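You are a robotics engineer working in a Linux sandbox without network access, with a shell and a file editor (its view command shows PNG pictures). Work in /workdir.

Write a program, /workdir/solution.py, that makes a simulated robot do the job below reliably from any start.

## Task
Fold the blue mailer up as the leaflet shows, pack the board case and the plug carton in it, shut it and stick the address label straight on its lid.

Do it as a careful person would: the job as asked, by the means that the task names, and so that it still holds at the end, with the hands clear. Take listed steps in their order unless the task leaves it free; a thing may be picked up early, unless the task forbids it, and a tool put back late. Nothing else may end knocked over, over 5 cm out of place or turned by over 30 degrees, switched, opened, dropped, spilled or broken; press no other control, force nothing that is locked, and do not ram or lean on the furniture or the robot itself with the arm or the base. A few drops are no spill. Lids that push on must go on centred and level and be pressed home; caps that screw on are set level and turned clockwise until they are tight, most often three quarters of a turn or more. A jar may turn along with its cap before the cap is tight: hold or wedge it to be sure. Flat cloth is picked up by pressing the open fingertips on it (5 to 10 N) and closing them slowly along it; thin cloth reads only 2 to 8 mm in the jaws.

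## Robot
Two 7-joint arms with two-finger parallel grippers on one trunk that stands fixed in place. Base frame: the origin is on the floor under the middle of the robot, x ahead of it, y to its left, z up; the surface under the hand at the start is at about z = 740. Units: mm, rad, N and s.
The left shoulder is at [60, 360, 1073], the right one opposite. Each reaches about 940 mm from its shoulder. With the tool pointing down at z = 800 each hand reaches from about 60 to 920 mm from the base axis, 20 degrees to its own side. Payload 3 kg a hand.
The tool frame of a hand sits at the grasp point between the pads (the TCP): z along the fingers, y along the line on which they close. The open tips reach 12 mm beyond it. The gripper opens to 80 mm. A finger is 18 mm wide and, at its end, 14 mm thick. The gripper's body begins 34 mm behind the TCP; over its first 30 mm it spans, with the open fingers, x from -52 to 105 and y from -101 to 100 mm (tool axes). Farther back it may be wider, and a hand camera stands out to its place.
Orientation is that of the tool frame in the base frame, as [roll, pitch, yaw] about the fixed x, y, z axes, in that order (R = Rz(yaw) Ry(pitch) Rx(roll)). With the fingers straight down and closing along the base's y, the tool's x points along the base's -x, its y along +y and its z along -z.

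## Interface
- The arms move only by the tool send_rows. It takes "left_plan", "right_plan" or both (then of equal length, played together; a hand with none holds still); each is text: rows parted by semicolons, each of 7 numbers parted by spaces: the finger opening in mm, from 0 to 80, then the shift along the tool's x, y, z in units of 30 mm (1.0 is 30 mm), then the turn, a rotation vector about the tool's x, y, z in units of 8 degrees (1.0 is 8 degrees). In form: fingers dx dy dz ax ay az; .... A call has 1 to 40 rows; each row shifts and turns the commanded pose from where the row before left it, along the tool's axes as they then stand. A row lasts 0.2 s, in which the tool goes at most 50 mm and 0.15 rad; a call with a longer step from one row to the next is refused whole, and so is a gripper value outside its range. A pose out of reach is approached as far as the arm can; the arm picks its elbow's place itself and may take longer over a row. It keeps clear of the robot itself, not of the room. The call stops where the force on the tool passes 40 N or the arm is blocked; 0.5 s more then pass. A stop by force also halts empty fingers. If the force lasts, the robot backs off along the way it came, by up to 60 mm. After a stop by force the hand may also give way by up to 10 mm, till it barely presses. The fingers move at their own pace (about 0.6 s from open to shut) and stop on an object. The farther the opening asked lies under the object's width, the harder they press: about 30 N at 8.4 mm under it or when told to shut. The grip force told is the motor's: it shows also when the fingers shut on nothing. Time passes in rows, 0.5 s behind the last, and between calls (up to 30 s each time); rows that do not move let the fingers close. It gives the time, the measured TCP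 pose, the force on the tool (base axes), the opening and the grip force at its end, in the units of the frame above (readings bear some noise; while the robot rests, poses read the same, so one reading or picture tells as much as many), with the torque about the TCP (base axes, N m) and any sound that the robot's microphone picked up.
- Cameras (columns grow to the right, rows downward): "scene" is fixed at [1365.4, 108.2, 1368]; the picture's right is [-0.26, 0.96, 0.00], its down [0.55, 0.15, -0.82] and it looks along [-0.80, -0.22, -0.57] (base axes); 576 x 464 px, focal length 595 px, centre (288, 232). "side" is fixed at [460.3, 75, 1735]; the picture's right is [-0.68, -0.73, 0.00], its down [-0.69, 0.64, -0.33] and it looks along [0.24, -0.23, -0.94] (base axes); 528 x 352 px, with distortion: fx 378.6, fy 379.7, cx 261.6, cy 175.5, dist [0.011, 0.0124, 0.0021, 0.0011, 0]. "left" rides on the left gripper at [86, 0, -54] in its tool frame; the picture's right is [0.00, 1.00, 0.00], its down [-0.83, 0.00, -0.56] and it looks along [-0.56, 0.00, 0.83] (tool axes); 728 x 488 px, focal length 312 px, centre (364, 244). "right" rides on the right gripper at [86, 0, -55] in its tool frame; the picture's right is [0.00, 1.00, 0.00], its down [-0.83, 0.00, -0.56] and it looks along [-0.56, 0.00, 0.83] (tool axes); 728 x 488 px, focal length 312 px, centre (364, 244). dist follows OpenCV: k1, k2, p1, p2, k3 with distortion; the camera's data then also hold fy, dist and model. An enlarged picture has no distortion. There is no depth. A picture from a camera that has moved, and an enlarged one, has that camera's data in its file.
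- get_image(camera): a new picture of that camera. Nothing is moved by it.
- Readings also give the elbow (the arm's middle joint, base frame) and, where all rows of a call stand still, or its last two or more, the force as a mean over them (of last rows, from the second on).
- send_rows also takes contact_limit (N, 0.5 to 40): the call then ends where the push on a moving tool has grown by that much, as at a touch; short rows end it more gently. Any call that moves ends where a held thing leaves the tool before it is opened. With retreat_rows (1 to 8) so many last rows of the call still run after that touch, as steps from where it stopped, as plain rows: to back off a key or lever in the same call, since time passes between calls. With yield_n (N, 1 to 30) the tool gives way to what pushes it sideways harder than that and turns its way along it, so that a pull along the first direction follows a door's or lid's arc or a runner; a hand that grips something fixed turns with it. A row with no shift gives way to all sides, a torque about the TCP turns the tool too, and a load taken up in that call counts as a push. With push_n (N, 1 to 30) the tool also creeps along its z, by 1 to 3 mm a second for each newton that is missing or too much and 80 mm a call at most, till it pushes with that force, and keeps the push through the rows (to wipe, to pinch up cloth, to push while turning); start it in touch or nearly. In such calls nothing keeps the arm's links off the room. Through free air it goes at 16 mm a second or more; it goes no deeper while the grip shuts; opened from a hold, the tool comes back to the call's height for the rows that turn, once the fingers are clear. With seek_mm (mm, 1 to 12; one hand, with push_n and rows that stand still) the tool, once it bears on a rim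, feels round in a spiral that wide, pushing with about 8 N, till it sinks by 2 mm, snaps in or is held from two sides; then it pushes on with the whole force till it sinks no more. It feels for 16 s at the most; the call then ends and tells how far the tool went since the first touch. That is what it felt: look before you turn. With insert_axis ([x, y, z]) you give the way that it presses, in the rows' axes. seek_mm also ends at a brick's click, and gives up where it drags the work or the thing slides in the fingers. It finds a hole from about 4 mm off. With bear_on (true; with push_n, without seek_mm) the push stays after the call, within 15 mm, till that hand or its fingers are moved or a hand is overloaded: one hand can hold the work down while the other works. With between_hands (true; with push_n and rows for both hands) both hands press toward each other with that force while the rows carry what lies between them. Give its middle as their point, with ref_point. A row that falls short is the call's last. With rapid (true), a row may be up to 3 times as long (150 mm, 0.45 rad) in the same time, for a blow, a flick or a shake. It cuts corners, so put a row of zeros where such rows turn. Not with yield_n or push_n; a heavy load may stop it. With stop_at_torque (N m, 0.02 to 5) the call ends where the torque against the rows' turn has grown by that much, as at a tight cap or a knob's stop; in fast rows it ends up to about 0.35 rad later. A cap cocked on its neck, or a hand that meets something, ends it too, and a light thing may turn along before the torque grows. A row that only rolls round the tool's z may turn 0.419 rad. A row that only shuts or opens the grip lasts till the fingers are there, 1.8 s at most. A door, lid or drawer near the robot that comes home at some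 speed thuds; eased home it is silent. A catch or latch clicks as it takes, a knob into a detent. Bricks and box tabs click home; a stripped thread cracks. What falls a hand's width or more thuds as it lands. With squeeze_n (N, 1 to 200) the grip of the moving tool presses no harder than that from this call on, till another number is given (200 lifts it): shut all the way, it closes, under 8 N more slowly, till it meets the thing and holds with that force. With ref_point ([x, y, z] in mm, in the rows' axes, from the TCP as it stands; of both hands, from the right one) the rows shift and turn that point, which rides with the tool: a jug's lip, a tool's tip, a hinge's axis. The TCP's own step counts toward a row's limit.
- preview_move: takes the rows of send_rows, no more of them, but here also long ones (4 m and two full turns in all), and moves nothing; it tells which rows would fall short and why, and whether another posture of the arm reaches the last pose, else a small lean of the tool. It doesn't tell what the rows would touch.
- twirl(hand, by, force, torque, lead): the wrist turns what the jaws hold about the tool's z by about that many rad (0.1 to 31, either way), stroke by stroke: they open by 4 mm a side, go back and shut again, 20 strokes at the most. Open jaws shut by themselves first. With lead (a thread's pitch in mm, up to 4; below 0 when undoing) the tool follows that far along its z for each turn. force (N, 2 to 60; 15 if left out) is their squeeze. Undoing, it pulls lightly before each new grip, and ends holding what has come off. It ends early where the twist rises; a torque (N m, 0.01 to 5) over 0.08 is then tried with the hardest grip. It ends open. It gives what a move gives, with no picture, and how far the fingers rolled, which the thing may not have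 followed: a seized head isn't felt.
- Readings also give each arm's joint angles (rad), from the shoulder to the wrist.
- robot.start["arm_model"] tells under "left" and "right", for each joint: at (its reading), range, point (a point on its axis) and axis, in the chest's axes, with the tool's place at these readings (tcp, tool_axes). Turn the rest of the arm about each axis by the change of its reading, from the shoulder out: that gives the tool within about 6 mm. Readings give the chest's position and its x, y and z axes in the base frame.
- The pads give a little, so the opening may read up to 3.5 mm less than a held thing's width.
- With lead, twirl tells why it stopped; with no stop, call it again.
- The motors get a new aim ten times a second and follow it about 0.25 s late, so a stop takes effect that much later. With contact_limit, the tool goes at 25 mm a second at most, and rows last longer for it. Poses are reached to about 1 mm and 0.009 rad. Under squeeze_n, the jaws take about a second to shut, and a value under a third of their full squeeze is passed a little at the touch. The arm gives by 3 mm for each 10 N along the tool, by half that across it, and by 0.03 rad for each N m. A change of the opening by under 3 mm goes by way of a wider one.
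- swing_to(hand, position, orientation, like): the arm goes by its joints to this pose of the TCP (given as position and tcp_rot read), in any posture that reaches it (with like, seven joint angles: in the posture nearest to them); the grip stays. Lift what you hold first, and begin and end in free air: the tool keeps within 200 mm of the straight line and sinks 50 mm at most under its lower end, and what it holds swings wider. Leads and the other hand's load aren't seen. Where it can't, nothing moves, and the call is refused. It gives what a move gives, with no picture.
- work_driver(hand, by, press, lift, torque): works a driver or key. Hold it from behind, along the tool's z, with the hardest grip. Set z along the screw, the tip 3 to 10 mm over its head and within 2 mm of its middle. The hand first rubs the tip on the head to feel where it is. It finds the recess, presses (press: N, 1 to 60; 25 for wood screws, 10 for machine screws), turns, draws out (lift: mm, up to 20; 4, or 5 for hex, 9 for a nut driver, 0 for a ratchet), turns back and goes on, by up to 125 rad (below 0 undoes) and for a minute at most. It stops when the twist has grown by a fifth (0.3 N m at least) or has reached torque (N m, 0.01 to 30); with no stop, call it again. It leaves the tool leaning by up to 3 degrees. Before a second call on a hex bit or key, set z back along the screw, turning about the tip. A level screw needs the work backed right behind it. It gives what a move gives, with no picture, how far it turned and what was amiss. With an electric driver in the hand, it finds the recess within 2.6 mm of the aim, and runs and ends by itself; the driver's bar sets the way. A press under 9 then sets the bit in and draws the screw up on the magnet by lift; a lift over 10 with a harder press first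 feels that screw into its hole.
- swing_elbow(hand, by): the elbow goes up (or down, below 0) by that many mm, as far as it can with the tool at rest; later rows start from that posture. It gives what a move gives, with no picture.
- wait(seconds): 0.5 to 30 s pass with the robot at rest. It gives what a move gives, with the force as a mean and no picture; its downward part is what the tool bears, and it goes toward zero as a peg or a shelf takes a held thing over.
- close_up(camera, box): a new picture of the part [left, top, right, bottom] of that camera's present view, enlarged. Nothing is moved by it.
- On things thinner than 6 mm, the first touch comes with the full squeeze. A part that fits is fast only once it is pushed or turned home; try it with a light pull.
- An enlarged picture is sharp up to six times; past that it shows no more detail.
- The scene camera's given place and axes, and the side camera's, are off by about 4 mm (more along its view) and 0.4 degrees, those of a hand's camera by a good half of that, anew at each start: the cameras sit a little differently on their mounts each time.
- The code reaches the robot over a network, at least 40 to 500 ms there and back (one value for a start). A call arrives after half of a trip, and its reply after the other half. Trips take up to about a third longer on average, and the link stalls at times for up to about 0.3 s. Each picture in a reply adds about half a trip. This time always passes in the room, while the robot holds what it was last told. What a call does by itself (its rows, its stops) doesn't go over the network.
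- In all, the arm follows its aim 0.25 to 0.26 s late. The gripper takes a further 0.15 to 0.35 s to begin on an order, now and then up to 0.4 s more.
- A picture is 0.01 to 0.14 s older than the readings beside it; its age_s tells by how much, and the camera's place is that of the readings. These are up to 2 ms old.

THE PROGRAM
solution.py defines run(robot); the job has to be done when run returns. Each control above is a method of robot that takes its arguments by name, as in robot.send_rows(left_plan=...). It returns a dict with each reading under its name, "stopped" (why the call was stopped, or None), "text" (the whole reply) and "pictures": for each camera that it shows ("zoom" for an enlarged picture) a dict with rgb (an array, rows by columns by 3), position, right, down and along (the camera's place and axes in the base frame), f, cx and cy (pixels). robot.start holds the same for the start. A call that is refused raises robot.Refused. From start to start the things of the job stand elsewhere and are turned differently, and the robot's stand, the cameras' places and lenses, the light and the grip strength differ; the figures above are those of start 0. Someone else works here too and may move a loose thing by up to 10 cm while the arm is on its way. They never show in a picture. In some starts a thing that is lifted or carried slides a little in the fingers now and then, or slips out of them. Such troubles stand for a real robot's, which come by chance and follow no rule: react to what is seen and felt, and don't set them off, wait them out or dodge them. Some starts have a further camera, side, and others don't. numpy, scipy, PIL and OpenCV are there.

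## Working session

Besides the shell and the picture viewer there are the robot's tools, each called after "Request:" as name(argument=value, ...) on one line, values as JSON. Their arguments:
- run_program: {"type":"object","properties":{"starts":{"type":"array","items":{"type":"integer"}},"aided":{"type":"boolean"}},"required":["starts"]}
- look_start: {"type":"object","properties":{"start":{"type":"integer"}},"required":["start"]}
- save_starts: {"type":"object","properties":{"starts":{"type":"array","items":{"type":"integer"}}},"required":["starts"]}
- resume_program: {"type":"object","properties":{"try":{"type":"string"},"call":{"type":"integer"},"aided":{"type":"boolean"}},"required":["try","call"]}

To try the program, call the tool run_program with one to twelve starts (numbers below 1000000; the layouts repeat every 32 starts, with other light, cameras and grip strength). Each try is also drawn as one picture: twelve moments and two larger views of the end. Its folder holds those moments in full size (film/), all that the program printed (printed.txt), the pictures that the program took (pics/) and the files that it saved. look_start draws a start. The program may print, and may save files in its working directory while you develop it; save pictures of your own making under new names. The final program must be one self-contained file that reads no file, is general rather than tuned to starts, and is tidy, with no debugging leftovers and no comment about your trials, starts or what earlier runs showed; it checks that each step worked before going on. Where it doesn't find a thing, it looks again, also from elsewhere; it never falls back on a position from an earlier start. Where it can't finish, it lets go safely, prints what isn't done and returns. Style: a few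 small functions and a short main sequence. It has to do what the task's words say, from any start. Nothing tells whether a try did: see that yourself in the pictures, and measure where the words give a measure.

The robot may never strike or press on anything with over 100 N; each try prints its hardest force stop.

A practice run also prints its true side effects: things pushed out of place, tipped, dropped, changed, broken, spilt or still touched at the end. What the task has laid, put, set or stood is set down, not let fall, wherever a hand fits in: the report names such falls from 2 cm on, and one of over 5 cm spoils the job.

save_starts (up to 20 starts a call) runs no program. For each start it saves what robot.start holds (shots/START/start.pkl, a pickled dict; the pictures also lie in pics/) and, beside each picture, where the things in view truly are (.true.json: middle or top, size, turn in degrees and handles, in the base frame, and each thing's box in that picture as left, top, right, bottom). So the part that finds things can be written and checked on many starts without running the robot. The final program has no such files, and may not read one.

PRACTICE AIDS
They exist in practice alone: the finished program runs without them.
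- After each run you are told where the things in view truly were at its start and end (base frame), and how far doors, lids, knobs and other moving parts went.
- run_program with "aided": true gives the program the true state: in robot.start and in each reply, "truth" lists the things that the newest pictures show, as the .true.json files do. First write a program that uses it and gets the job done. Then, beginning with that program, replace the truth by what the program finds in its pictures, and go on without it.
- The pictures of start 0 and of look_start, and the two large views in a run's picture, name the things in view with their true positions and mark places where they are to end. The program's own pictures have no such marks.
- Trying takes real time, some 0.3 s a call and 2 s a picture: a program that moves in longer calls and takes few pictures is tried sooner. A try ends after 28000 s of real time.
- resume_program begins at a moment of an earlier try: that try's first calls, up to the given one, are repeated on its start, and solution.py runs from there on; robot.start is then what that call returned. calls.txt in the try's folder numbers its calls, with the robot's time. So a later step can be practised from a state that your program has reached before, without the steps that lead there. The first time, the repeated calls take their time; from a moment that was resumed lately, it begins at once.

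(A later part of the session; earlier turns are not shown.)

Request:
run_program(starts=[116,122,124,125,113,120,96,97,98,99,102,103], aided=true)

```text
start 116: the program ran to its end; ended at 1046 s after 491 calls; force stops 2, the hardest at 40 N; side effects: none; picture: runs/067_start116/film.png
truly, at the start (base frame, mm): blue mailer middle [628.0, -55.0, 741.0], turned 164.0 degrees; board case middle [831.0, -194.0, 748.0], turned -179.0 degrees; blue mailer inside top [627.0, -59.0, 743.0], turned 164.0 degrees; plug carton middle [820.0, 49.0, 748.0], turned 156.0 degrees; address label middle [389.0, -162.0, 815.0], turned 158.0 degrees; leaflet middle [658.0, -434.0, 873.0], turned -180.0 degrees; blue mailer right front ear middle [541.0, 58.0, 741.0], turned to -0.0 degrees (shut 90.0, open 0.0); blue mailer front wall middle [652.0, 27.0, 741.0], turned to 0.0 degrees (shut 90.0, open 0.0); blue mailer right outer wall middle [510.0, -21.0, 741.0], turned to -0.0 degrees (shut 90.0, open 0.0); blue mailer tuck flap middle [558.0, -296.0, 741.0], turned to -0.0 degrees (shut 90.0, open 0.0); blue mailer right wall top middle [478.0, -12.0, 741.0], turned to 0.0 degrees (shut 90.0, open 0.0); blue mailer right inner wall middle [447.0, -3.0, 741.0], turned to 0.0 degrees (shut 90.0, open 0.0); blue mailer lid middle [581.0, -219.0, 741.0], turned to -0.0 degrees (shut 90.0, open 0.0); blue mailer left lid wing middle [680.0, -248.0, 741.0], turned to 0.0 degrees (shut 90.0, open 0.0); blue mailer right lid wing middle [481.0, -191.0, 741.0], turned to 0.0 degrees (shut 90.0, open 0.0); blue mailer right back ear middle [494.0, -105.0, 741.0], turned to 0.0 degrees (shut 90.0, open 0.0)
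truly, at the end (base frame, mm): blue mailer middle [589.0, 7.0, 741.0], turned -90.0 degrees; board case middle [593.0, -28.0, 751.0], turned -179.0 degrees; blue mailer inside top [593.0, 7.0, 743.0], turned -90.0 degrees; plug carton middle [591.0, 43.0, 751.0], turned -180.0 degrees; address label middle [590.0, -14.0, 800.0], turned -90.0 degrees; blue mailer left wall top middle [589.0, 97.0, 801.0], turned to 87.3 degrees (shut 90.0, open 0.0); blue mailer left outer wall middle [589.0, 100.0, 771.0], turned to 89.5 degrees (shut 90.0, open 0.0); blue mailer left front ear middle [558.0, 97.0, 769.0], turned to 89.5 degrees (shut 90.0, open 0.0); blue mailer left inner wall middle [589.0, 93.0, 772.0], turned to 92.0 degrees (shut 90.0, open 0.0); blue mailer left lid wing middle [596.0, 84.0, 777.0], turned to 102.9 degrees (shut 90.0, open 0.0); blue mailer left back ear middle [623.0, 97.0, 772.0], turned to 89.5 degrees (shut 90.0, open 0.0); blue mailer right wall top middle [589.0, -84.0, 800.0], turned to 92.4 degrees (shut 90.0, open 0.0); blue mailer right outer wall middle [589.0, -87.0, 771.0], turned to 89.5 degrees (shut 90.0, open 0.0); blue mailer right back ear middle [623.0, -84.0, 772.0], turned to 89.5 degrees (shut 90.0, open 0.0); blue mailer right inner wall middle [589.0, -80.0, 771.0], turned to 86.9 degrees (shut 90.0, open 0.0); blue mailer right lid wing middle [596.0, -71.0, 777.0], turned to 102.9 degrees (shut 90.0, open 0.0)
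truly, parts that move: blue mailer right front ear turns from 90 (shut) to 0 (open) degrees: -0 at the start, -23.5 to 164.2 on the way, 89.5 at the end; blue mailer front wall turns from 90 (shut) to 0 (open) degrees: 0 at the start, 0 to 144.8 on the way, 91.1 at the end; blue mailer right outer wall turns from 90 (shut) to 0 (open) degrees: -0 at the start, -0.5 to 90.4 on the way, 89.5 at the end; blue mailer tuck flap turns from 90 (shut) to 0 (open) degrees: -0 at the start, -0.5 to 113.3 on the way, 81.6 at the end; blue mailer right wall top turns from 90 (shut) to 0 (open) degrees: 0 at the start, -0.4 to 98.7 on the way, 92.4 at the end; blue mailer right inner wall turns from 90 (shut) to 0 (open) degrees: 0 at the start, 0 to 110.7 on the way, 86.9 at the end; blue mailer lid turns from 90 (shut) to 0 (open) degrees: -0 at the start, -5.5 to 97.3 on the way, 97.3 at the end; blue mailer left lid wing turns from 90 (shut) to 0 (open) degrees: 0 at the start, 0 to 172 on the way, 102.9 at the end
The mailer is packed, shut and labelled.

start 122: the program ran to its end; ended at 987 s after 494 calls; force stops 0; side effects: none; picture: runs/067_start122/film.png
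truly, at the start (base frame, mm): blue mailer middle [540.0, -54.0, 741.0], turned -170.0 degrees; board case middle [828.0, -178.0, 748.0], turned -173.0 degrees; blue mailer inside top [540.0, -58.0, 743.0], turned -170.0 degrees; plug carton middle [820.0, 63.0, 748.0], turned -157.0 degrees; address label middle [356.0, -197.0, 815.0], turned -175.0 degrees; blue mailer front wall middle [525.0, 31.0, 741.0], turned to 0.0 degrees (shut 90.0, open 0.0); label feeder middle [360.0, -238.0, 777.0], turned -175.0 degrees; blue mailer left front ear middle [639.0, 49.0, 741.0], turned to -0.0 degrees (shut 90.0, open 0.0); blue mailer right lid wing middle [466.0, -240.0, 741.0], turned to 0.0 degrees (shut 90.0, open 0.0); blue mailer right front ear middle [412.0, 11.0, 741.0], turned to -0.0 degrees (shut 90.0, open 0.0); blue mailer right back ear middle [440.0, -156.0, 741.0], turned to 0.0 degrees (shut 90.0, open 0.0); blue mailer lid middle [568.0, -222.0, 741.0], turned to -0.0 degrees (shut 90.0, open 0.0); blue mailer tuck flap middle [581.0, -302.0, 741.0], turned to -0.0 degrees (shut 90.0, open 0.0); blue mailer left outer wall middle [661.0, -33.0, 741.0], turned to -0.0 degrees (shut 90.0, open 0.0); blue mailer back wall middle [554.0, -139.0, 741.0], turned to -0.0 degrees (shut 90.0, open 0.0); blue mailer left wall top middle [693.0, -28.0, 741.0], turned to 0.0 degrees (shut 90.0, open 0.0)
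truly, at the end (base frame, mm): blue mailer middle [555.0, 7.0, 741.0], turned -89.0 degrees; board case middle [555.0, -24.0, 751.0], turned 180.0 degrees; blue mailer inside top [559.0, 7.0, 743.0], turned -89.0 degrees; plug carton middle [557.0, 44.0, 751.0], turned -179.0 degrees; address label middle [561.0, -16.0, 800.0], turned -89.0 degrees; blue mailer left wall top middle [554.0, 97.0, 801.0], turned to 87.4 degrees (shut 90.0, open 0.0); blue mailer left outer wall middle [554.0, 101.0, 771.0], turned to 89.5 degrees (shut 90.0, open 0.0); blue mailer left front ear middle [523.0, 97.0, 769.0], turned to 89.8 degrees (shut 90.0, open 0.0); blue mailer left inner wall middle [554.0, 93.0, 772.0], turned to 91.9 degrees (shut 90.0, open 0.0); blue mailer left lid wing middle [560.0, 84.0, 777.0], turned to 102.9 degrees (shut 90.0, open 0.0); blue mailer left back ear middle [588.0, 97.0, 771.0], turned to 89.5 degrees (shut 90.0, open 0.0); blue mailer right wall top middle [556.0, -83.0, 801.0], turned to 88.3 degrees (shut 90.0, open 0.0); blue mailer right outer wall middle [556.0, -87.0, 771.0], turned to 89.5 degrees (shut 90.0, open 0.0); blue mailer right back ear middle [589.0, -83.0, 771.0], turned to 89.5 degrees (shut 90.0, open 0.0); blue mailer right inner wall middle [556.0, -79.0, 772.0], turned to 91.0 degrees (shut 90.0, open 0.0); blue mailer right lid wing middle [561.0, -70.0, 777.0], turned to 102.9 degrees (shut 90.0, open 0.0)
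truly, parts that move: blue mailer front wall turns from 90 (shut) to 0 (open) degrees: 0 at the start, 0 to 146.2 on the way, 91.1 at the end; blue mailer left front ear turns from 90 (shut) to 0 (open) degrees: -0 at the start, -27.6 to 164.1 on the way, 89.8 at the end; blue mailer right lid wing turns from 90 (shut) to 0 (open) degrees: 0 at the start, -5.3 to 172 on the way, 102.9 at the end; blue mailer right front ear turns from 90 (shut) to 0 (open) degrees: -0 at the start, -27.6 to 165 on the way, 89.5 at the end; blue mailer right back ear turns from 90 (shut) to 0 (open) degrees: 0 at the start, -74.5 to 151.9 on the way, 89.5 at the end; blue mailer lid turns from 90 (shut) to 0 (open) degrees: -0 at the start, -6.4 to 96.2 on the way, 96.1 at the end; blue mailer tuck flap turns from 90 (shut) to 0 (open) degrees: -0 at the start, -0 to 115.4 on the way, 82.9 at the end; blue mailer left outer wall turns from 90 (shut) to 0 (open) degrees: -0 at the start, -0 to 90.5 on the way, 89.5 at the end
The mailer is packed, shut and labelled.

start 124: the program ran to its end; ended at 964 s after 481 calls; force stops 1, the hardest at 40 N; side effects: none; picture: runs/067_start124/film.png
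truly, at the start (base frame, mm): blue mailer middle [598.0, -28.0, 741.0], turned 172.0 degrees; board case middle [779.0, -198.0, 748.0], turned -59.0 degrees; blue mailer inside top [598.0, -32.0, 743.0], turned 172.0 degrees; plug carton middle [812.0, 53.0, 748.0], turned 107.0 degrees; address label middle [369.0, -134.0, 815.0], turned -176.0 degrees; leaflet middle [680.0, -428.0, 873.0], turned -179.0 degrees; blue mailer right front ear middle [497.0, 73.0, 741.0], turned to -0.0 degrees (shut 90.0, open 0.0); blue mailer front wall middle [611.0, 57.0, 741.0], turned to 0.0 degrees (shut 90.0, open 0.0); blue mailer tuck flap middle [561.0, -276.0, 741.0], turned to -0.0 degrees (shut 90.0, open 0.0); blue mailer right outer wall middle [477.0, -10.0, 741.0], turned to -0.0 degrees (shut 90.0, open 0.0); blue mailer right wall top middle [444.0, -5.0, 741.0], turned to 0.0 degrees (shut 90.0, open 0.0); blue mailer right inner wall middle [412.0, 0.0, 741.0], turned to 0.0 degrees (shut 90.0, open 0.0); blue mailer lid middle [573.0, -197.0, 741.0], turned to -0.0 degrees (shut 90.0, open 0.0); blue mailer left front ear middle [724.0, 39.0, 741.0], turned to -0.0 degrees (shut 90.0, open 0.0); blue mailer right lid wing middle [471.0, -182.0, 741.0], turned to 0.0 degrees (shut 90.0, open 0.0); blue mailer left lid wing middle [676.0, -213.0, 741.0], turned to 0.0 degrees (shut 90.0, open 0.0)
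truly, at the end (base frame, mm): blue mailer middle [568.0, 5.0, 741.0], turned -90.0 degrees; board case middle [571.0, -29.0, 751.0], turned 1.0 degrees; blue mailer inside top [572.0, 5.0, 743.0], turned -90.0 degrees; plug carton middle [570.0, 43.0, 751.0], turned 180.0 degrees; address label middle [574.0, -15.0, 800.0], turned -90.0 degrees; blue mailer left wall top middle [567.0, 95.0, 801.0], turned to 85.1 degrees (shut 90.0, open 0.0); blue mailer left outer wall middle [567.0, 99.0, 771.0], turned to 89.5 degrees (shut 90.0, open 0.0); blue mailer left inner wall middle [567.0, 91.0, 772.0], turned to 94.1 degrees (shut 90.0, open 0.0); blue mailer left front ear middle [536.0, 95.0, 769.0], turned to 89.5 degrees (shut 90.0, open 0.0); blue mailer left lid wing middle [576.0, 82.0, 777.0], turned to 102.9 degrees (shut 90.0, open 0.0); blue mailer left back ear middle [602.0, 95.0, 772.0], turned to 89.5 degrees (shut 90.0, open 0.0); blue mailer right wall top middle [568.0, -85.0, 801.0], turned to 84.9 degrees (shut 90.0, open 0.0); blue mailer right outer wall middle [568.0, -88.0, 771.0], turned to 89.5 degrees (shut 90.0, open 0.0); blue mailer right back ear middle [603.0, -85.0, 772.0], turned to 89.5 degrees (shut 90.0, open 0.0); blue mailer right inner wall middle [568.0, -81.0, 772.0], turned to 94.4 degrees (shut 90.0, open 0.0); blue mailer right lid wing middle [576.0, -72.0, 777.0], turned to 102.9 degrees (shut 90.0, open 0.0)
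truly, parts that move: blue mailer right front ear turns from 90 (shut) to 0 (open) degrees: -0 at the start, -23.2 to 165.1 on the way, 89.5 at the end; blue mailer front wall turns from 90 (shut) to 0 (open) degrees: 0 at the start, 0 to 144.6 on the way, 91.1 at the end; blue mailer tuck flap turns from 90 (shut) to 0 (open) degrees: -0 at the start, -0 to 115.7 on the way, 80 at the end; blue mailer right outer wall turns from 90 (shut) to 0 (open) degrees: -0 at the start, -0.3 to 90.4 on the way, 89.5 at the end; blue mailer right wall top turns from 90 (shut) to 0 (open) degrees: 0 at the start, -0.5 to 99.5 on the way, 84.9 at the end; blue mailer right inner wall turns from 90 (shut) to 0 (open) degrees: 0 at the start, 0 to 114.3 on the way, 94.4 at the end; blue mailer lid turns from 90 (shut) to 0 (open) degrees: -0 at the start, -4.9 to 98.8 on the way, 98.7 at the end; blue mailer left front ear turns from 90 (shut) to 0 (open) degrees: -0 at the start, -23.2 to 156.1 on the way, 89.5 at the end
The mailer is packed, shut and labelled.

start 125: the program ran to its end; ended at 900 s after 478 calls; force stops 0; side effects: none; picture: runs/067_start125/film.png
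truly, at the start (base frame, mm): blue mailer middle [591.0, 3.0, 741.0], turned 168.0 degrees; board case middle [805.0, -154.0, 748.0], turned 124.0 degrees; blue mailer inside top [590.0, -1.0, 743.0], turned 168.0 degrees; plug carton middle [789.0, 67.0, 748.0], turned 64.0 degrees; address label middle [358.0, -173.0, 815.0], turned 174.0 degrees; leaflet middle [710.0, -433.0, 873.0], turned -180.0 degrees; blue mailer front wall middle [609.0, 87.0, 741.0], turned to 0.0 degrees (shut 90.0, open 0.0); blue mailer right front ear middle [497.0, 110.0, 741.0], turned to -0.0 degrees (shut 90.0, open 0.0); blue mailer tuck flap middle [538.0, -242.0, 741.0], turned to -0.0 degrees (shut 90.0, open 0.0); blue mailer left front ear middle [721.0, 61.0, 741.0], turned to -0.0 degrees (shut 90.0, open 0.0); blue mailer right outer wall middle [471.0, 29.0, 741.0], turned to -0.0 degrees (shut 90.0, open 0.0); blue mailer right wall top middle [439.0, 36.0, 741.0], turned to 0.0 degrees (shut 90.0, open 0.0); blue mailer left lid wing middle [656.0, -186.0, 741.0], turned to 0.0 degrees (shut 90.0, open 0.0); blue mailer right inner wall middle [407.0, 43.0, 741.0], turned to 0.0 degrees (shut 90.0, open 0.0); blue mailer lid middle [555.0, -163.0, 741.0], turned to -0.0 degrees (shut 90.0, open 0.0); blue mailer left outer wall middle [711.0, -23.0, 741.0], turned to -0.0 degrees (shut 90.0, open 0.0)
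truly, at the end (base frame, mm): blue mailer middle [557.0, 6.0, 741.0], turned -90.0 degrees; board case middle [562.0, -30.0, 751.0], turned -179.0 degrees; blue mailer inside top [561.0, 6.0, 743.0], turned -90.0 degrees; plug carton middle [563.0, 42.0, 751.0], turned 0.0 degrees; address label middle [560.0, -12.0, 800.0], turned -90.0 degrees; blue mailer left wall top middle [558.0, 97.0, 801.0], turned to 86.5 degrees (shut 90.0, open 0.0); blue mailer left outer wall middle [558.0, 100.0, 771.0], turned to 89.5 degrees (shut 90.0, open 0.0); blue mailer left front ear middle [527.0, 97.0, 769.0], turned to 89.5 degrees (shut 90.0, open 0.0); blue mailer left inner wall middle [558.0, 93.0, 772.0], turned to 92.8 degrees (shut 90.0, open 0.0); blue mailer left lid wing middle [563.0, 84.0, 777.0], turned to 102.9 degrees (shut 90.0, open 0.0); blue mailer left back ear middle [591.0, 96.0, 771.0], turned to 89.5 degrees (shut 90.0, open 0.0); blue mailer right wall top middle [557.0, -84.0, 801.0], turned to 87.0 degrees (shut 90.0, open 0.0); blue mailer right outer wall middle [557.0, -87.0, 771.0], turned to 89.5 degrees (shut 90.0, open 0.0); blue mailer right back ear middle [590.0, -84.0, 771.0], turned to 89.5 degrees (shut 90.0, open 0.0); blue mailer right inner wall middle [557.0, -80.0, 772.0], turned to 92.3 degrees (shut 90.0, open 0.0); blue mailer right lid wing middle [562.0, -71.0, 777.0], turned to 102.6 degrees (shut 90.0, open 0.0)
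truly, parts that move: blue mailer front wall turns from 90 (shut) to 0 (open) degrees: 0 at the start, 0 to 143.8 on the way, 91.1 at the end; blue mailer right front ear turns from 90 (shut) to 0 (open) degrees: -0 at the start, -20.8 to 165.7 on the way, 89.5 at the end; blue mailer tuck flap turns from 90 (shut) to 0 (open) degrees: -0 at the start, -0 to 115.7 on the way, 83.5 at the end; blue mailer left front ear turns from 90 (shut) to 0 (open) degrees: -0 at the start, -20.8 to 164.5 on the way, 89.5 at the end; blue mailer right outer wall turns from 90 (shut) to 0 (open) degrees: -0 at the start, -0.5 to 90.5 on the way, 89.5 at the end; blue mailer right wall top turns from 90 (shut) to 0 (open) degrees: 0 at the start, -0.4 to 98.9 on the way, 87 at the end; blue mailer left lid wing turns from 90 (shut) to 0 (open) degrees: 0 at the start, 0 to 172 on the way, 102.9 at the end; blue mailer right inner wall turns from 90 (shut) to 0 (open) degrees: 0 at the start, 0 to 112.1 on the way, 92.3 at the end
The mailer is packed, shut and labelled.

start 113: the program ran to its end; ended at 902 s after 486 calls; force stops 0; side effects: none; picture: runs/067_start113/film.png
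truly, at the start (base frame, mm): blue mailer middle [594.0, -97.0, 741.0], turned 173.0 degrees; board case middle [840.0, -249.0, 748.0], turned -167.0 degrees; blue mailer inside top [593.0, -101.0, 743.0], turned 173.0 degrees; plug carton middle [802.0, 9.0, 748.0], turned 141.0 degrees; address label middle [349.0, -205.0, 815.0], turned -176.0 degrees; label feeder middle [352.0, -246.0, 777.0], turned -176.0 degrees; blue mailer right lid wing middle [470.0, -255.0, 741.0], turned to 0.0 degrees (shut 90.0, open 0.0); blue mailer tuck flap middle [563.0, -347.0, 741.0], turned to -0.0 degrees (shut 90.0, open 0.0); blue mailer lid middle [573.0, -267.0, 741.0], turned to -0.0 degrees (shut 90.0, open 0.0); leaflet middle [628.0, -480.0, 873.0], turned -179.0 degrees; blue mailer right back ear middle [470.0, -167.0, 741.0], turned to 0.0 degrees (shut 90.0, open 0.0); blue mailer back wall middle [583.0, -183.0, 741.0], turned to -0.0 degrees (shut 90.0, open 0.0); blue mailer front wall middle [604.0, -12.0, 741.0], turned to 0.0 degrees (shut 90.0, open 0.0); blue mailer left lid wing middle [676.0, -280.0, 741.0], turned to 0.0 degrees (shut 90.0, open 0.0); blue mailer right front ear middle [490.0, 1.0, 741.0], turned to -0.0 degrees (shut 90.0, open 0.0); blue mailer right outer wall middle [472.0, -82.0, 741.0], turned to -0.0 degrees (shut 90.0, open 0.0)
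truly, at the end (base frame, mm): blue mailer middle [548.0, -43.0, 741.0], turned -89.0 degrees; board case middle [550.0, -74.0, 751.0], turned -179.0 degrees; blue mailer inside top [552.0, -43.0, 743.0], turned -89.0 degrees; plug carton middle [551.0, -5.0, 751.0], turned -179.0 degrees; address label middle [551.0, -64.0, 800.0], turned -89.0 degrees; blue mailer left wall top middle [547.0, 47.0, 801.0], turned to 88.9 degrees (shut 90.0, open 0.0); blue mailer left outer wall middle [546.0, 50.0, 771.0], turned to 89.5 degrees (shut 90.0, open 0.0); blue mailer left front ear middle [516.0, 46.0, 769.0], turned to 89.5 degrees (shut 90.0, open 0.0); blue mailer left inner wall middle [547.0, 43.0, 772.0], turned to 90.4 degrees (shut 90.0, open 0.0); blue mailer left lid wing middle [551.0, 34.0, 777.0], turned to 102.9 degrees (shut 90.0, open 0.0); blue mailer left back ear middle [580.0, 47.0, 771.0], turned to 89.5 degrees (shut 90.0, open 0.0); blue mailer right wall top middle [549.0, -134.0, 801.0], turned to 87.7 degrees (shut 90.0, open 0.0); blue mailer right outer wall middle [549.0, -137.0, 771.0], turned to 89.5 degrees (shut 90.0, open 0.0); blue mailer right back ear middle [582.0, -133.0, 771.0], turned to 89.5 degrees (shut 90.0, open 0.0); blue mailer right inner wall middle [549.0, -130.0, 772.0], turned to 91.6 degrees (shut 90.0, open 0.0); blue mailer right lid wing middle [553.0, -121.0, 777.0], turned to 102.9 degrees (shut 90.0, open 0.0)
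truly, parts that move: blue mailer right lid wing turns from 90 (shut) to 0 (open) degrees: 0 at the start, -2.1 to 172 on the way, 102.9 at the end; blue mailer tuck flap turns from 90 (shut) to 0 (open) degrees: -0 at the start, -0 to 115.7 on the way, 83.8 at the end; blue mailer lid turns from 90 (shut) to 0 (open) degrees: -0 at the start, -5.1 to 95.3 on the way, 95.3 at the end; blue mailer right back ear turns from 90 (shut) to 0 (open) degrees: 0 at the start, -74.9 to 150 on the way, 89.5 at the end; blue mailer back wall turns from 90 (shut) to 0 (open) degrees: -0 at the start, -0 to 161.2 on the way, 87.1 at the end; blue mailer front wall turns from 90 (shut) to 0 (open) degrees: 0 at the start, 0 to 144.6 on the way, 91.1 at the end; blue mailer left lid wing turns from 90 (shut) to 0 (open) degrees: 0 at the start, 0 to 172 on the way, 102.9 at the end; blue mailer right front ear turns from 90 (shut) to 0 (open) degrees: -0 at the start, -23 to 161.2 on the way, 89.5 at the end
The mailer is packed, shut and labelled.

start 120: the program ran to its end; ended at 963 s after 501 calls; force stops 1, the hardest at 40 N; side effects: none; picture: runs/067_start120/film.png
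truly, at the start (base frame, mm): blue mailer middle [588.0, -95.0, 741.0], turned -164.0 degrees; board case middle [852.0, -256.0, 748.0], turned -63.0 degrees; blue mailer inside top [589.0, -99.0, 743.0], turned -164.0 degrees; plug carton middle [838.0, -125.0, 748.0], turned 54.0 degrees; address label middle [408.0, -242.0, 815.0], turned -164.0 degrees; label feeder middle [419.0, -281.0, 777.0], turned -164.0 degrees; leaflet middle [643.0, -482.0, 873.0], turned 179.0 degrees; blue mailer right lid wing middle [536.0, -289.0, 741.0], turned to 0.0 degrees (shut 90.0, open 0.0); blue mailer left front ear middle [675.0, 18.0, 741.0], turned to -0.0 degrees (shut 90.0, open 0.0); blue mailer right back ear middle [501.0, -208.0, 741.0], turned to 0.0 degrees (shut 90.0, open 0.0); blue mailer front wall middle [565.0, -13.0, 741.0], turned to 0.0 degrees (shut 90.0, open 0.0); blue mailer lid middle [635.0, -259.0, 741.0], turned to -0.0 degrees (shut 90.0, open 0.0); blue mailer tuck flap middle [657.0, -337.0, 741.0], turned to -0.0 degrees (shut 90.0, open 0.0); blue mailer left wall top middle [738.0, -53.0, 741.0], turned to 0.0 degrees (shut 90.0, open 0.0); blue mailer left outer wall middle [707.0, -62.0, 741.0], turned to -0.0 degrees (shut 90.0, open 0.0); blue mailer left inner wall middle [769.0, -44.0, 741.0], turned to 0.0 degrees (shut 90.0, open 0.0)
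truly, at the end (base frame, mm): blue mailer middle [607.0, -47.0, 741.0], turned -90.0 degrees; board case middle [610.0, -82.0, 751.0], turned 2.0 degrees; blue mailer inside top [611.0, -47.0, 743.0], turned -90.0 degrees; plug carton middle [605.0, -12.0, 751.0], turned 1.0 degrees; address label middle [610.0, -69.0, 800.0], turned -90.0 degrees; blue mailer left wall top middle [606.0, 43.0, 801.0], turned to 87.1 degrees (shut 90.0, open 0.0); blue mailer left outer wall middle [606.0, 46.0, 771.0], turned to 89.5 degrees (shut 90.0, open 0.0); blue mailer left front ear middle [575.0, 43.0, 769.0], turned to 89.5 degrees (shut 90.0, open 0.0); blue mailer left inner wall middle [606.0, 39.0, 772.0], turned to 92.2 degrees (shut 90.0, open 0.0); blue mailer left lid wing middle [611.0, 30.0, 777.0], turned to 102.9 degrees (shut 90.0, open 0.0); blue mailer left back ear middle [639.0, 43.0, 771.0], turned to 89.5 degrees (shut 90.0, open 0.0); blue mailer right wall top middle [607.0, -137.0, 801.0], turned to 86.7 degrees (shut 90.0, open 0.0); blue mailer right outer wall middle [607.0, -141.0, 771.0], turned to 89.5 degrees (shut 90.0, open 0.0); blue mailer right back ear middle [640.0, -137.0, 771.0], turned to 89.5 degrees (shut 90.0, open 0.0); blue mailer right inner wall middle [607.0, -134.0, 772.0], turned to 92.6 degrees (shut 90.0, open 0.0); blue mailer right lid wing middle [612.0, -124.0, 777.0], turned to 102.9 degrees (shut 90.0, open 0.0)
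truly, parts that move: blue mailer right lid wing turns from 90 (shut) to 0 (open) degrees: 0 at the start, -1.8 to 172 on the way, 102.9 at the end; blue mailer left front ear turns from 90 (shut) to 0 (open) degrees: -0 at the start, -21.2 to 160.8 on the way, 89.5 at the end; blue mailer right back ear turns from 90 (shut) to 0 (open) degrees: 0 at the start, -73.5 to 151.2 on the way, 89.5 at the end; blue mailer front wall turns from 90 (shut) to 0 (open) degrees: 0 at the start, -0.1 to 143.9 on the way, 91.1 at the end; blue mailer lid turns from 90 (shut) to 0 (open) degrees: -0 at the start, -5.2 to 95.4 on the way, 95.4 at the end; blue mailer tuck flap turns from 90 (shut) to 0 (open) degrees: -0 at the start, -0 to 115.7 on the way, 83.8 at the end; blue mailer left wall top turns from 90 (shut) to 0 (open) degrees: 0 at the start, 0 to 99 on the way, 87.1 at the end; blue mailer left outer wall turns from 90 (shut) to 0 (open) degrees: -0 at the start, -0.1 to 90.5 on the way, 89.5 at the end
The mailer is packed, shut and labelled.

start 96: the program ran to its end; ended at 1046 s after 493 calls; force stops 1, the hardest at 40 N; side effects: none; picture: runs/067_start96/film.png
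truly, at the start (base frame, mm): blue mailer middle [619.0, -42.0, 741.0], turned -171.0 degrees; board case middle [910.0, -261.0, 748.0], turned 99.0 degrees; blue mailer inside top [619.0, -46.0, 743.0], turned -171.0 degrees; plug carton middle [837.0, -142.0, 748.0], turned -177.0 degrees; address label middle [420.0, -212.0, 815.0], turned -172.0 degrees; leaflet middle [695.0, -433.0, 873.0], turned 180.0 degrees; blue mailer tuck flap middle [656.0, -291.0, 741.0], turned to -0.0 degrees (shut 90.0, open 0.0); label feeder middle [425.0, -253.0, 777.0], turned -172.0 degrees; blue mailer right lid wing middle [542.0, -227.0, 741.0], turned to 0.0 degrees (shut 90.0, open 0.0); blue mailer front wall middle [606.0, 42.0, 741.0], turned to 0.0 degrees (shut 90.0, open 0.0); blue mailer lid middle [644.0, -211.0, 741.0], turned to -0.0 degrees (shut 90.0, open 0.0); blue mailer right front ear middle [493.0, 24.0, 741.0], turned to -0.0 degrees (shut 90.0, open 0.0); blue mailer left front ear middle [720.0, 58.0, 741.0], turned to -0.0 degrees (shut 90.0, open 0.0); blue mailer right back ear middle [518.0, -143.0, 741.0], turned to 0.0 degrees (shut 90.0, open 0.0); blue mailer back wall middle [632.0, -128.0, 741.0], turned to -0.0 degrees (shut 90.0, open 0.0); blue mailer left lid wing middle [747.0, -196.0, 741.0], turned to 0.0 degrees (shut 90.0, open 0.0)
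truly, at the end (base frame, mm): blue mailer middle [620.0, 6.0, 741.0], turned -89.0 degrees; board case middle [619.0, -31.0, 751.0], turned 3.0 degrees; blue mailer inside top [624.0, 6.0, 743.0], turned -89.0 degrees; plug carton middle [621.0, 42.0, 751.0], turned -178.0 degrees; address label middle [626.0, -18.0, 800.0], turned -88.0 degrees; blue mailer left wall top middle [618.0, 96.0, 801.0], turned to 88.6 degrees (shut 90.0, open 0.0); blue mailer left outer wall middle [618.0, 99.0, 771.0], turned to 89.5 degrees (shut 90.0, open 0.0); blue mailer left front ear middle [587.0, 95.0, 769.0], turned to 89.5 degrees (shut 90.0, open 0.0); blue mailer left inner wall middle [618.0, 92.0, 772.0], turned to 90.7 degrees (shut 90.0, open 0.0); blue mailer left lid wing middle [622.0, 83.0, 777.0], turned to 102.9 degrees (shut 90.0, open 0.0); blue mailer left back ear middle [651.0, 96.0, 771.0], turned to 89.5 degrees (shut 90.0, open 0.0); blue mailer right wall top middle [622.0, -85.0, 800.0], turned to 92.4 degrees (shut 90.0, open 0.0); blue mailer right outer wall middle [622.0, -88.0, 771.0], turned to 89.5 degrees (shut 90.0, open 0.0); blue mailer right back ear middle [655.0, -84.0, 771.0], turned to 89.5 degrees (shut 90.0, open 0.0); blue mailer right inner wall middle [622.0, -81.0, 771.0], turned to 86.9 degrees (shut 90.0, open 0.0); blue mailer right lid wing middle [626.0, -71.0, 777.0], turned to 102.9 degrees (shut 90.0, open 0.0)
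truly, parts that move: blue mailer tuck flap turns from 90 (shut) to 0 (open) degrees: -0 at the start, -0 to 115.7 on the way, 84.4 at the end; blue mailer right lid wing turns from 90 (shut) to 0 (open) degrees: 0 at the start, -2.1 to 172 on the way, 102.9 at the end; blue mailer front wall turns from 90 (shut) to 0 (open) degrees: 0 at the start, 0 to 145.9 on the way, 90.8 at the end; blue mailer lid turns from 90 (shut) to 0 (open) degrees: -0 at the start, -5.7 to 94.8 on the way, 94.8 at the end; blue mailer right front ear turns from 90 (shut) to 0 (open) degrees: -0 at the start, -26.7 to 166.2 on the way, 89.5 at the end; blue mailer left front ear turns from 90 (shut) to 0 (open) degrees: -0 at the start, -26.7 to 160.5 on the way, 89.5 at the end; blue mailer right back ear turns from 90 (shut) to 0 (open) degrees: 0 at the start, -73.6 to 150.2 on the way, 89.5 at the end; blue mailer back wall turns from 90 (shut) to 0 (open) degrees: -0 at the start, -0 to 160.8 on the way, 87.6 at the end
The mailer is packed, shut and labelled.

start 97: the program ran to its end; ended at 916 s after 448 calls; force stops 0; side effects: none; picture: runs/067_start97/film.png
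truly, at the start (base frame, mm): blue mailer middle [559.0, 6.0, 741.0], turned 173.0 degrees; board case middle [825.0, -239.0, 748.0], turned -91.0 degrees; blue mailer inside top [558.0, 2.0, 743.0], turned 173.0 degrees; plug carton middle [716.0, -243.0, 748.0], turned 84.0 degrees; address label middle [366.0, -193.0, 815.0], turned 173.0 degrees; leaflet middle [675.0, -426.0, 873.0], turned 180.0 degrees; blue mailer tuck flap middle [526.0, -243.0, 741.0], turned to -0.0 degrees (shut 90.0, open 0.0); blue mailer right wall top middle [404.0, 26.0, 741.0], turned to 0.0 degrees (shut 90.0, open 0.0); blue mailer right inner wall middle [372.0, 31.0, 741.0], turned to 0.0 degrees (shut 90.0, open 0.0); blue mailer right outer wall middle [437.0, 22.0, 741.0], turned to -0.0 degrees (shut 90.0, open 0.0); blue mailer right front ear middle [456.0, 105.0, 741.0], turned to -0.0 degrees (shut 90.0, open 0.0); label feeder middle [361.0, -234.0, 777.0], turned 173.0 degrees; blue mailer right back ear middle [434.0, -63.0, 741.0], turned to 0.0 degrees (shut 90.0, open 0.0); blue mailer lid middle [537.0, -163.0, 741.0], turned to -0.0 degrees (shut 90.0, open 0.0); blue mailer front wall middle [570.0, 91.0, 741.0], turned to 0.0 degrees (shut 90.0, open 0.0); blue mailer left lid wing middle [639.0, -177.0, 741.0], turned to 0.0 degrees (shut 90.0, open 0.0)
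truly, at the end (base frame, mm): blue mailer middle [573.0, 6.0, 741.0], turned -90.0 degrees; board case middle [572.0, -25.0, 751.0], turned -179.0 degrees; blue mailer inside top [577.0, 6.0, 743.0], turned -90.0 degrees; plug carton middle [571.0, 42.0, 751.0], turned 1.0 degrees; address label middle [578.0, -14.0, 800.0], turned -89.0 degrees; blue mailer left wall top middle [572.0, 96.0, 801.0], turned to 88.1 degrees (shut 90.0, open 0.0); blue mailer left outer wall middle [572.0, 100.0, 771.0], turned to 89.5 degrees (shut 90.0, open 0.0); blue mailer left inner wall middle [572.0, 93.0, 772.0], turned to 91.2 degrees (shut 90.0, open 0.0); blue mailer left front ear middle [541.0, 96.0, 769.0], turned to 89.5 degrees (shut 90.0, open 0.0); blue mailer left lid wing middle [579.0, 83.0, 777.0], turned to 102.9 degrees (shut 90.0, open 0.0); blue mailer left back ear middle [606.0, 97.0, 772.0], turned to 89.4 degrees (shut 90.0, open 0.0); blue mailer right wall top middle [573.0, -84.0, 800.0], turned to 91.5 degrees (shut 90.0, open 0.0); blue mailer right outer wall middle [573.0, -87.0, 771.0], turned to 89.5 degrees (shut 90.0, open 0.0); blue mailer right back ear middle [608.0, -84.0, 772.0], turned to 89.4 degrees (shut 90.0, open 0.0); blue mailer right inner wall middle [573.0, -80.0, 771.0], turned to 87.8 degrees (shut 90.0, open 0.0); blue mailer right lid wing middle [581.0, -71.0, 777.0], turned to 102.9 degrees (shut 90.0, open 0.0)
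truly, parts that move: blue mailer tuck flap turns from 90 (shut) to 0 (open) degrees: -0 at the start, -0 to 115.7 on the way, 80.8 at the end; blue mailer right wall top turns from 90 (shut) to 0 (open) degrees: 0 at the start, -0.4 to 99.1 on the way, 91.5 at the end; blue mailer right inner wall turns from 90 (shut) to 0 (open) degrees: 0 at the start, 0 to 112.5 on the way, 87.8 at the end; blue mailer right outer wall turns from 90 (shut) to 0 (open) degrees: -0 at the start, -0.1 to 90.5 on the way, 89.5 at the end; blue mailer right front ear turns from 90 (shut) to 0 (open) degrees: -0 at the start, -27.9 to 166.6 on the way, 89.5 at the end; blue mailer right back ear turns from 90 (shut) to 0 (open) degrees: 0 at the start, -73.9 to 149.8 on the way, 89.4 at the end; blue mailer lid turns from 90 (shut) to 0 (open) degrees: -0 at the start, -6.2 to 98 on the way, 98 at the end; blue mailer front wall turns from 90 (shut) to 0 (open) degrees: 0 at the start, 0 to 146.3 on the way, 91.1 at the end
The mailer is packed, shut and labelled.

start 98: the program ran to its end; ended at 1017 s after 522 calls; force stops 1, the hardest at 40 N; side effects: none; picture: runs/067_start98/film.png
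truly, at the start (base frame, mm): blue mailer middle [586.0, -33.0, 741.0], turned -161.0 degrees; board case middle [844.0, -247.0, 748.0], turned -131.0 degrees; blue mailer inside top [587.0, -37.0, 743.0], turned -161.0 degrees; plug carton middle [849.0, 68.0, 748.0], turned 153.0 degrees; address label middle [352.0, -188.0, 815.0], turned -170.0 degrees; leaflet middle [645.0, -433.0, 873.0], turned 180.0 degrees; blue mailer tuck flap middle [666.0, -271.0, 741.0], turned to -0.0 degrees (shut 90.0, open 0.0); blue mailer right lid wing middle [542.0, -228.0, 741.0], turned to 0.0 degrees (shut 90.0, open 0.0); blue mailer front wall middle [559.0, 48.0, 741.0], turned to 0.0 degrees (shut 90.0, open 0.0); blue mailer lid middle [640.0, -195.0, 741.0], turned to -0.0 degrees (shut 90.0, open 0.0); blue mailer left front ear middle [668.0, 84.0, 741.0], turned to -0.0 degrees (shut 90.0, open 0.0); blue mailer right front ear middle [450.0, 11.0, 741.0], turned to -0.0 degrees (shut 90.0, open 0.0); blue mailer right back ear middle [504.0, -150.0, 741.0], turned to 0.0 degrees (shut 90.0, open 0.0); blue mailer back wall middle [613.0, -115.0, 741.0], turned to -0.0 degrees (shut 90.0, open 0.0); blue mailer left outer wall middle [703.0, 6.0, 741.0], turned to -0.0 degrees (shut 90.0, open 0.0); blue mailer left lid wing middle [739.0, -162.0, 741.0], turned to 0.0 degrees (shut 90.0, open 0.0)
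truly, at the end (base frame, mm): blue mailer middle [551.0, 6.0, 741.0], turned -90.0 degrees; board case middle [553.0, -29.0, 751.0], turned -179.0 degrees; plug carton middle [554.0, 44.0, 751.0], turned -180.0 degrees; address label middle [555.0, -16.0, 800.0], turned -89.0 degrees; blue mailer left wall top middle [550.0, 97.0, 801.0], turned to 86.2 degrees (shut 90.0, open 0.0); blue mailer left outer wall middle [550.0, 100.0, 771.0], turned to 89.5 degrees (shut 90.0, open 0.0); blue mailer left front ear middle [519.0, 96.0, 769.0], turned to 89.5 degrees (shut 90.0, open 0.0); blue mailer left inner wall middle [550.0, 93.0, 772.0], turned to 93.1 degrees (shut 90.0, open 0.0); blue mailer left lid wing middle [555.0, 83.0, 777.0], turned to 103.0 degrees (shut 90.0, open 0.0); blue mailer left back ear middle [584.0, 97.0, 771.0], turned to 89.5 degrees (shut 90.0, open 0.0); blue mailer right wall top middle [552.0, -84.0, 800.0], turned to 92.1 degrees (shut 90.0, open 0.0); blue mailer right outer wall middle [552.0, -87.0, 771.0], turned to 89.5 degrees (shut 90.0, open 0.0); blue mailer right back ear middle [585.0, -84.0, 771.0], turned to 89.5 degrees (shut 90.0, open 0.0); blue mailer right inner wall middle [552.0, -80.0, 771.0], turned to 87.2 degrees (shut 90.0, open 0.0); blue mailer right lid wing middle [556.0, -71.0, 777.0], turned to 102.9 degrees (shut 90.0, open 0.0); blue mailer right front ear middle [521.0, -84.0, 769.0], turned to 89.5 degrees (shut 90.0, open 0.0)
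truly, parts that move: blue mailer tuck flap turns from 90 (shut) to 0 (open) degrees: -0 at the start, -0 to 115.6 on the way, 83.5 at the end; blue mailer right lid wing turns from 90 (shut) to 0 (open) degrees: 0 at the start, -1.6 to 172 on the way, 102.9 at the end; blue mailer front wall turns from 90 (shut) to 0 (open) degrees: 0 at the start, 0 to 145.5 on the way, 91.1 at the end; blue mailer lid turns from 90 (shut) to 0 (open) degrees: -0 at the start, -6 to 95.6 on the way, 95.6 at the end; blue mailer left front ear turns from 90 (shut) to 0 (open) degrees: -0 at the start, -25.7 to 154.8 on the way, 89.5 at the end; blue mailer right front ear turns from 90 (shut) to 0 (open) degrees: -0 at the start, -25.7 to 159.7 on the way, 89.5 at the end; blue mailer right back ear turns from 90 (shut) to 0 (open) degrees: 0 at the start, -73.6 to 150.4 on the way, 89.5 at the end; blue mailer back wall turns from 90 (shut) to 0 (open) degrees: -0 at the start, -0 to 160.8 on the way, 86.8 at the end
Trouble in packing the board case: the board case has slipped out of the fingers
The mailer is packed, shut and labelled.

start 99: the program ran to its end; ended at 944 s after 497 calls; force stops 1, the hardest at 40 N; side effects: none; picture: runs/067_start99/film.png
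truly, at the start (base frame, mm): blue mailer middle [593.0, -6.0, 741.0], turned 165.0 degrees; board case middle [833.0, -216.0, 748.0], turned -13.0 degrees; blue mailer inside top [592.0, -10.0, 743.0], turned 165.0 degrees; plug carton middle [847.0, 15.0, 748.0], turned -76.0 degrees; address label middle [378.0, -203.0, 815.0], turned 175.0 degrees; leaflet middle [652.0, -432.0, 873.0], turned -180.0 degrees; blue mailer tuck flap middle [530.0, -249.0, 741.0], turned to -0.0 degrees (shut 90.0, open 0.0); label feeder middle [375.0, -244.0, 777.0], turned 175.0 degrees; blue mailer front wall middle [615.0, 77.0, 741.0], turned to 0.0 degrees (shut 90.0, open 0.0); blue mailer lid middle [550.0, -171.0, 741.0], turned to -0.0 degrees (shut 90.0, open 0.0); blue mailer left lid wing middle [651.0, -198.0, 741.0], turned to 0.0 degrees (shut 90.0, open 0.0); blue mailer left front ear middle [726.0, 47.0, 741.0], turned to -0.0 degrees (shut 90.0, open 0.0); blue mailer right lid wing middle [450.0, -145.0, 741.0], turned to 0.0 degrees (shut 90.0, open 0.0); blue mailer right front ear middle [504.0, 105.0, 741.0], turned to -0.0 degrees (shut 90.0, open 0.0); blue mailer left outer wall middle [712.0, -37.0, 741.0], turned to -0.0 degrees (shut 90.0, open 0.0); blue mailer back wall middle [572.0, -89.0, 741.0], turned to -0.0 degrees (shut 90.0, open 0.0)
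truly, at the end (base frame, mm): blue mailer middle [579.0, 7.0, 741.0], turned -89.0 degrees; board case middle [580.0, -27.0, 751.0], turned 1.0 degrees; blue mailer inside top [583.0, 7.0, 743.0], turned -89.0 degrees; plug carton middle [581.0, 45.0, 751.0], turned 1.0 degrees; address label middle [580.0, -12.0, 800.0], turned -89.0 degrees; blue mailer left wall top middle [578.0, 97.0, 801.0], turned to 88.0 degrees (shut 90.0, open 0.0); blue mailer left outer wall middle [577.0, 101.0, 771.0], turned to 89.5 degrees (shut 90.0, open 0.0); blue mailer left inner wall middle [578.0, 93.0, 772.0], turned to 91.3 degrees (shut 90.0, open 0.0); blue mailer left front ear middle [547.0, 97.0, 769.0], turned to 89.5 degrees (shut 90.0, open 0.0); blue mailer left lid wing middle [584.0, 84.0, 777.0], turned to 102.9 degrees (shut 90.0, open 0.0); blue mailer left back ear middle [611.0, 98.0, 772.0], turned to 89.5 degrees (shut 90.0, open 0.0); blue mailer right wall top middle [581.0, -83.0, 800.0], turned to 91.7 degrees (shut 90.0, open 0.0); blue mailer right outer wall middle [581.0, -86.0, 771.0], turned to 89.5 degrees (shut 90.0, open 0.0); blue mailer right back ear middle [615.0, -82.0, 772.0], turned to 89.5 degrees (shut 90.0, open 0.0); blue mailer right inner wall middle [581.0, -79.0, 771.0], turned to 87.6 degrees (shut 90.0, open 0.0); blue mailer right lid wing middle [587.0, -70.0, 777.0], turned to 102.9 degrees (shut 90.0, open 0.0)
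truly, parts that move: blue mailer tuck flap turns from 90 (shut) to 0 (open) degrees: -0 at the start, -0 to 112.4 on the way, 81.9 at the end; blue mailer front wall turns from 90 (shut) to 0 (open) degrees: 0 at the start, 0 to 144.8 on the way, 91.1 at the end; blue mailer lid turns from 90 (shut) to 0 (open) degrees: -0 at the start, -4.1 to 97.1 on the way, 97.1 at the end; blue mailer left lid wing turns from 90 (shut) to 0 (open) degrees: 0 at the start, 0 to 172 on the way, 102.9 at the end; blue mailer left front ear turns from 90 (shut) to 0 (open) degrees: -0 at the start, -23.7 to 157.6 on the way, 89.5 at the end; blue mailer right lid wing turns from 90 (shut) to 0 (open) degrees: 0 at the start, -1.9 to 172 on the way, 102.9 at the end; blue mailer right front ear turns from 90 (shut) to 0 (open) degrees: -0 at the start, -23.7 to 159.3 on the way, 89.5 at the end; blue mailer left outer wall turns from 90 (shut) to 0 (open) degrees: -0 at the start, -0 to 90.5 on the way, 89.5 at the end
The mailer is packed, shut and labelled.

start 102: the program ran to its end; ended at 946 s after 514 calls; force stops 0; side effects: none; picture: runs/067_start102/film.png
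truly, at the start (base frame, mm): blue mailer middle [631.0, -26.0, 741.0], turned 158.0 degrees; board case middle [790.0, -224.0, 748.0], turned 113.0 degrees; blue mailer inside top [629.0, -30.0, 743.0], turned 158.0 degrees; plug carton middle [843.0, 35.0, 748.0], turned -79.0 degrees; address label middle [349.0, -183.0, 815.0], turned -177.0 degrees; leaflet middle [645.0, -433.0, 873.0], turned 180.0 degrees; blue mailer tuck flap middle [536.0, -258.0, 741.0], turned to -0.0 degrees (shut 90.0, open 0.0); label feeder middle [351.0, -224.0, 777.0], turned -177.0 degrees; blue mailer right front ear middle [557.0, 96.0, 741.0], turned to -0.0 degrees (shut 90.0, open 0.0); blue mailer lid middle [566.0, -184.0, 741.0], turned to -0.0 degrees (shut 90.0, open 0.0); blue mailer right lid wing middle [470.0, -145.0, 741.0], turned to 0.0 degrees (shut 90.0, open 0.0); blue mailer right wall top middle [486.0, 33.0, 741.0], turned to 0.0 degrees (shut 90.0, open 0.0); blue mailer right inner wall middle [457.0, 45.0, 741.0], turned to 0.0 degrees (shut 90.0, open 0.0); blue mailer right outer wall middle [517.0, 21.0, 741.0], turned to -0.0 degrees (shut 90.0, open 0.0); blue mailer left lid wing middle [662.0, -224.0, 741.0], turned to 0.0 degrees (shut 90.0, open 0.0); blue mailer front wall middle [663.0, 53.0, 741.0], turned to 0.0 degrees (shut 90.0, open 0.0)
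truly, at the end (base frame, mm): blue mailer middle [550.0, 4.0, 741.0], turned -89.0 degrees; board case middle [553.0, -26.0, 751.0], turned -179.0 degrees; blue mailer inside top [554.0, 4.0, 743.0], turned -89.0 degrees; plug carton middle [551.0, 42.0, 751.0], turned 1.0 degrees; address label middle [555.0, -17.0, 800.0], turned -89.0 degrees; blue mailer left wall top middle [548.0, 94.0, 801.0], turned to 88.6 degrees (shut 90.0, open 0.0); blue mailer left outer wall middle [548.0, 98.0, 771.0], turned to 89.5 degrees (shut 90.0, open 0.0); blue mailer left front ear middle [517.0, 94.0, 769.0], turned to 89.5 degrees (shut 90.0, open 0.0); blue mailer left inner wall middle [549.0, 91.0, 772.0], turned to 90.7 degrees (shut 90.0, open 0.0); blue mailer left lid wing middle [554.0, 81.0, 777.0], turned to 102.9 degrees (shut 90.0, open 0.0); blue mailer left back ear middle [582.0, 95.0, 771.0], turned to 89.5 degrees (shut 90.0, open 0.0); blue mailer right wall top middle [552.0, -86.0, 801.0], turned to 90.1 degrees (shut 90.0, open 0.0); blue mailer right outer wall middle [552.0, -89.0, 771.0], turned to 89.5 degrees (shut 90.0, open 0.0); blue mailer right back ear middle [586.0, -85.0, 771.0], turned to 89.5 degrees (shut 90.0, open 0.0); blue mailer right inner wall middle [552.0, -82.0, 771.0], turned to 89.2 degrees (shut 90.0, open 0.0); blue mailer right lid wing middle [557.0, -73.0, 777.0], turned to 102.8 degrees (shut 90.0, open 0.0)
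truly, parts that move: blue mailer tuck flap turns from 90 (shut) to 0 (open) degrees: -0 at the start, -0 to 115.7 on the way, 82.8 at the end; blue mailer right front ear turns from 90 (shut) to 0 (open) degrees: -0 at the start, -23.8 to 160.9 on the way, 89.5 at the end; blue mailer lid turns from 90 (shut) to 0 (open) degrees: -0 at the start, -5.3 to 96.3 on the way, 96.3 at the end; blue mailer right lid wing turns from 90 (shut) to 0 (open) degrees: 0 at the start, -1.8 to 172 on the way, 102.8 at the end; blue mailer right wall top turns from 90 (shut) to 0 (open) degrees: 0 at the start, -0.4 to 98.7 on the way, 90.1 at the end; blue mailer right inner wall turns from 90 (shut) to 0 (open) degrees: 0 at the start, 0 to 107.1 on the way, 89.2 at the end; blue mailer right outer wall turns from 90 (shut) to 0 (open) degrees: -0 at the start, -0 to 90.4 on the way, 89.5 at the end; blue mailer left lid wing turns from 90 (shut) to 0 (open) degrees: 0 at the start, 0 to 172 on the way, 102.9 at the end
Trouble in packing the board case: the fingers have shut on nothing
The mailer is packed, shut and labelled.

start 103: the program ran to its end; ended at 934 s after 481 calls; force stops 0; side effects: none; picture: runs/067_start103/film.png
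truly, at the start (base frame, mm): blue mailer middle [585.0, -74.0, 741.0], turned 176.0 degrees; board case middle [813.0, -234.0, 748.0], turned -127.0 degrees; blue mailer inside top [584.0, -78.0, 743.0], turned 176.0 degrees; plug carton middle [843.0, 14.0, 748.0], turned -157.0 degrees; address label middle [365.0, -246.0, 815.0], turned -176.0 degrees; blue mailer front wall middle [591.0, 12.0, 741.0], turned to 0.0 degrees (shut 90.0, open 0.0); blue mailer left front ear middle [706.0, 2.0, 741.0], turned to -0.0 degrees (shut 90.0, open 0.0); blue mailer right front ear middle [477.0, 20.0, 741.0], turned to -0.0 degrees (shut 90.0, open 0.0); label feeder middle [369.0, -287.0, 777.0], turned -176.0 degrees; blue mailer left outer wall middle [707.0, -83.0, 741.0], turned to -0.0 degrees (shut 90.0, open 0.0); blue mailer right outer wall middle [462.0, -64.0, 741.0], turned to -0.0 degrees (shut 90.0, open 0.0); blue mailer right lid wing middle [468.0, -236.0, 741.0], turned to 0.0 degrees (shut 90.0, open 0.0); blue mailer left wall top middle [740.0, -85.0, 741.0], turned to 0.0 degrees (shut 90.0, open 0.0); blue mailer tuck flap middle [566.0, -324.0, 741.0], turned to -0.0 degrees (shut 90.0, open 0.0); blue mailer right wall top middle [429.0, -62.0, 741.0], turned to 0.0 degrees (shut 90.0, open 0.0); blue mailer lid middle [572.0, -243.0, 741.0], turned to -0.0 degrees (shut 90.0, open 0.0)
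truly, at the end (base frame, mm): blue mailer middle [570.0, -44.0, 741.0], turned -90.0 degrees; board case middle [573.0, -75.0, 751.0], turned -180.0 degrees; blue mailer inside top [574.0, -44.0, 743.0], turned -90.0 degrees; plug carton middle [574.0, -7.0, 751.0], turned 180.0 degrees; address label middle [573.0, -64.0, 800.0], turned -89.0 degrees; blue mailer left wall top middle [571.0, 46.0, 801.0], turned to 88.1 degrees (shut 90.0, open 0.0); blue mailer left outer wall middle [571.0, 49.0, 771.0], turned to 89.5 degrees (shut 90.0, open 0.0); blue mailer left front ear middle [539.0, 46.0, 769.0], turned to 89.5 degrees (shut 90.0, open 0.0); blue mailer left inner wall middle [570.0, 42.0, 772.0], turned to 91.2 degrees (shut 90.0, open 0.0); blue mailer left lid wing middle [578.0, 33.0, 777.0], turned to 102.9 degrees (shut 90.0, open 0.0); blue mailer left back ear middle [605.0, 46.0, 772.0], turned to 89.4 degrees (shut 90.0, open 0.0); blue mailer right wall top middle [570.0, -134.0, 800.0], turned to 92.1 degrees (shut 90.0, open 0.0); blue mailer right outer wall middle [570.0, -138.0, 771.0], turned to 89.5 degrees (shut 90.0, open 0.0); blue mailer right back ear middle [604.0, -134.0, 772.0], turned to 89.4 degrees (shut 90.0, open 0.0); blue mailer right inner wall middle [570.0, -130.0, 771.0], turned to 87.2 degrees (shut 90.0, open 0.0); blue mailer right lid wing middle [577.0, -121.0, 777.0], turned to 102.9 degrees (shut 90.0, open 0.0)
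truly, parts that move: blue mailer front wall turns from 90 (shut) to 0 (open) degrees: 0 at the start, -0.1 to 144.8 on the way, 91.1 at the end; blue mailer left front ear turns from 90 (shut) to 0 (open) degrees: -0 at the start, -23.6 to 163.3 on the way, 89.5 at the end; blue mailer right front ear turns from 90 (shut) to 0 (open) degrees: -0 at the start, -23.6 to 166.9 on the way, 89.5 at the end; blue mailer left outer wall turns from 90 (shut) to 0 (open) degrees: -0 at the start, -0.1 to 90.4 on the way, 89.5 at the end; blue mailer right outer wall turns from 90 (shut) to 0 (open) degrees: -0 at the start, -0.3 to 90.4 on the way, 89.5 at the end; blue mailer right lid wing turns from 90 (shut) to 0 (open) degrees: 0 at the start, -1.9 to 172 on the way, 102.9 at the end; blue mailer left wall top turns from 90 (shut) to 0 (open) degrees: 0 at the start, 0 to 98.7 on the way, 88.1 at the end; blue mailer tuck flap turns from 90 (shut) to 0 (open) degrees: -0 at the start, -0 to 115.7 on the way, 81 at the end
The mailer is packed, shut and labelled.
```

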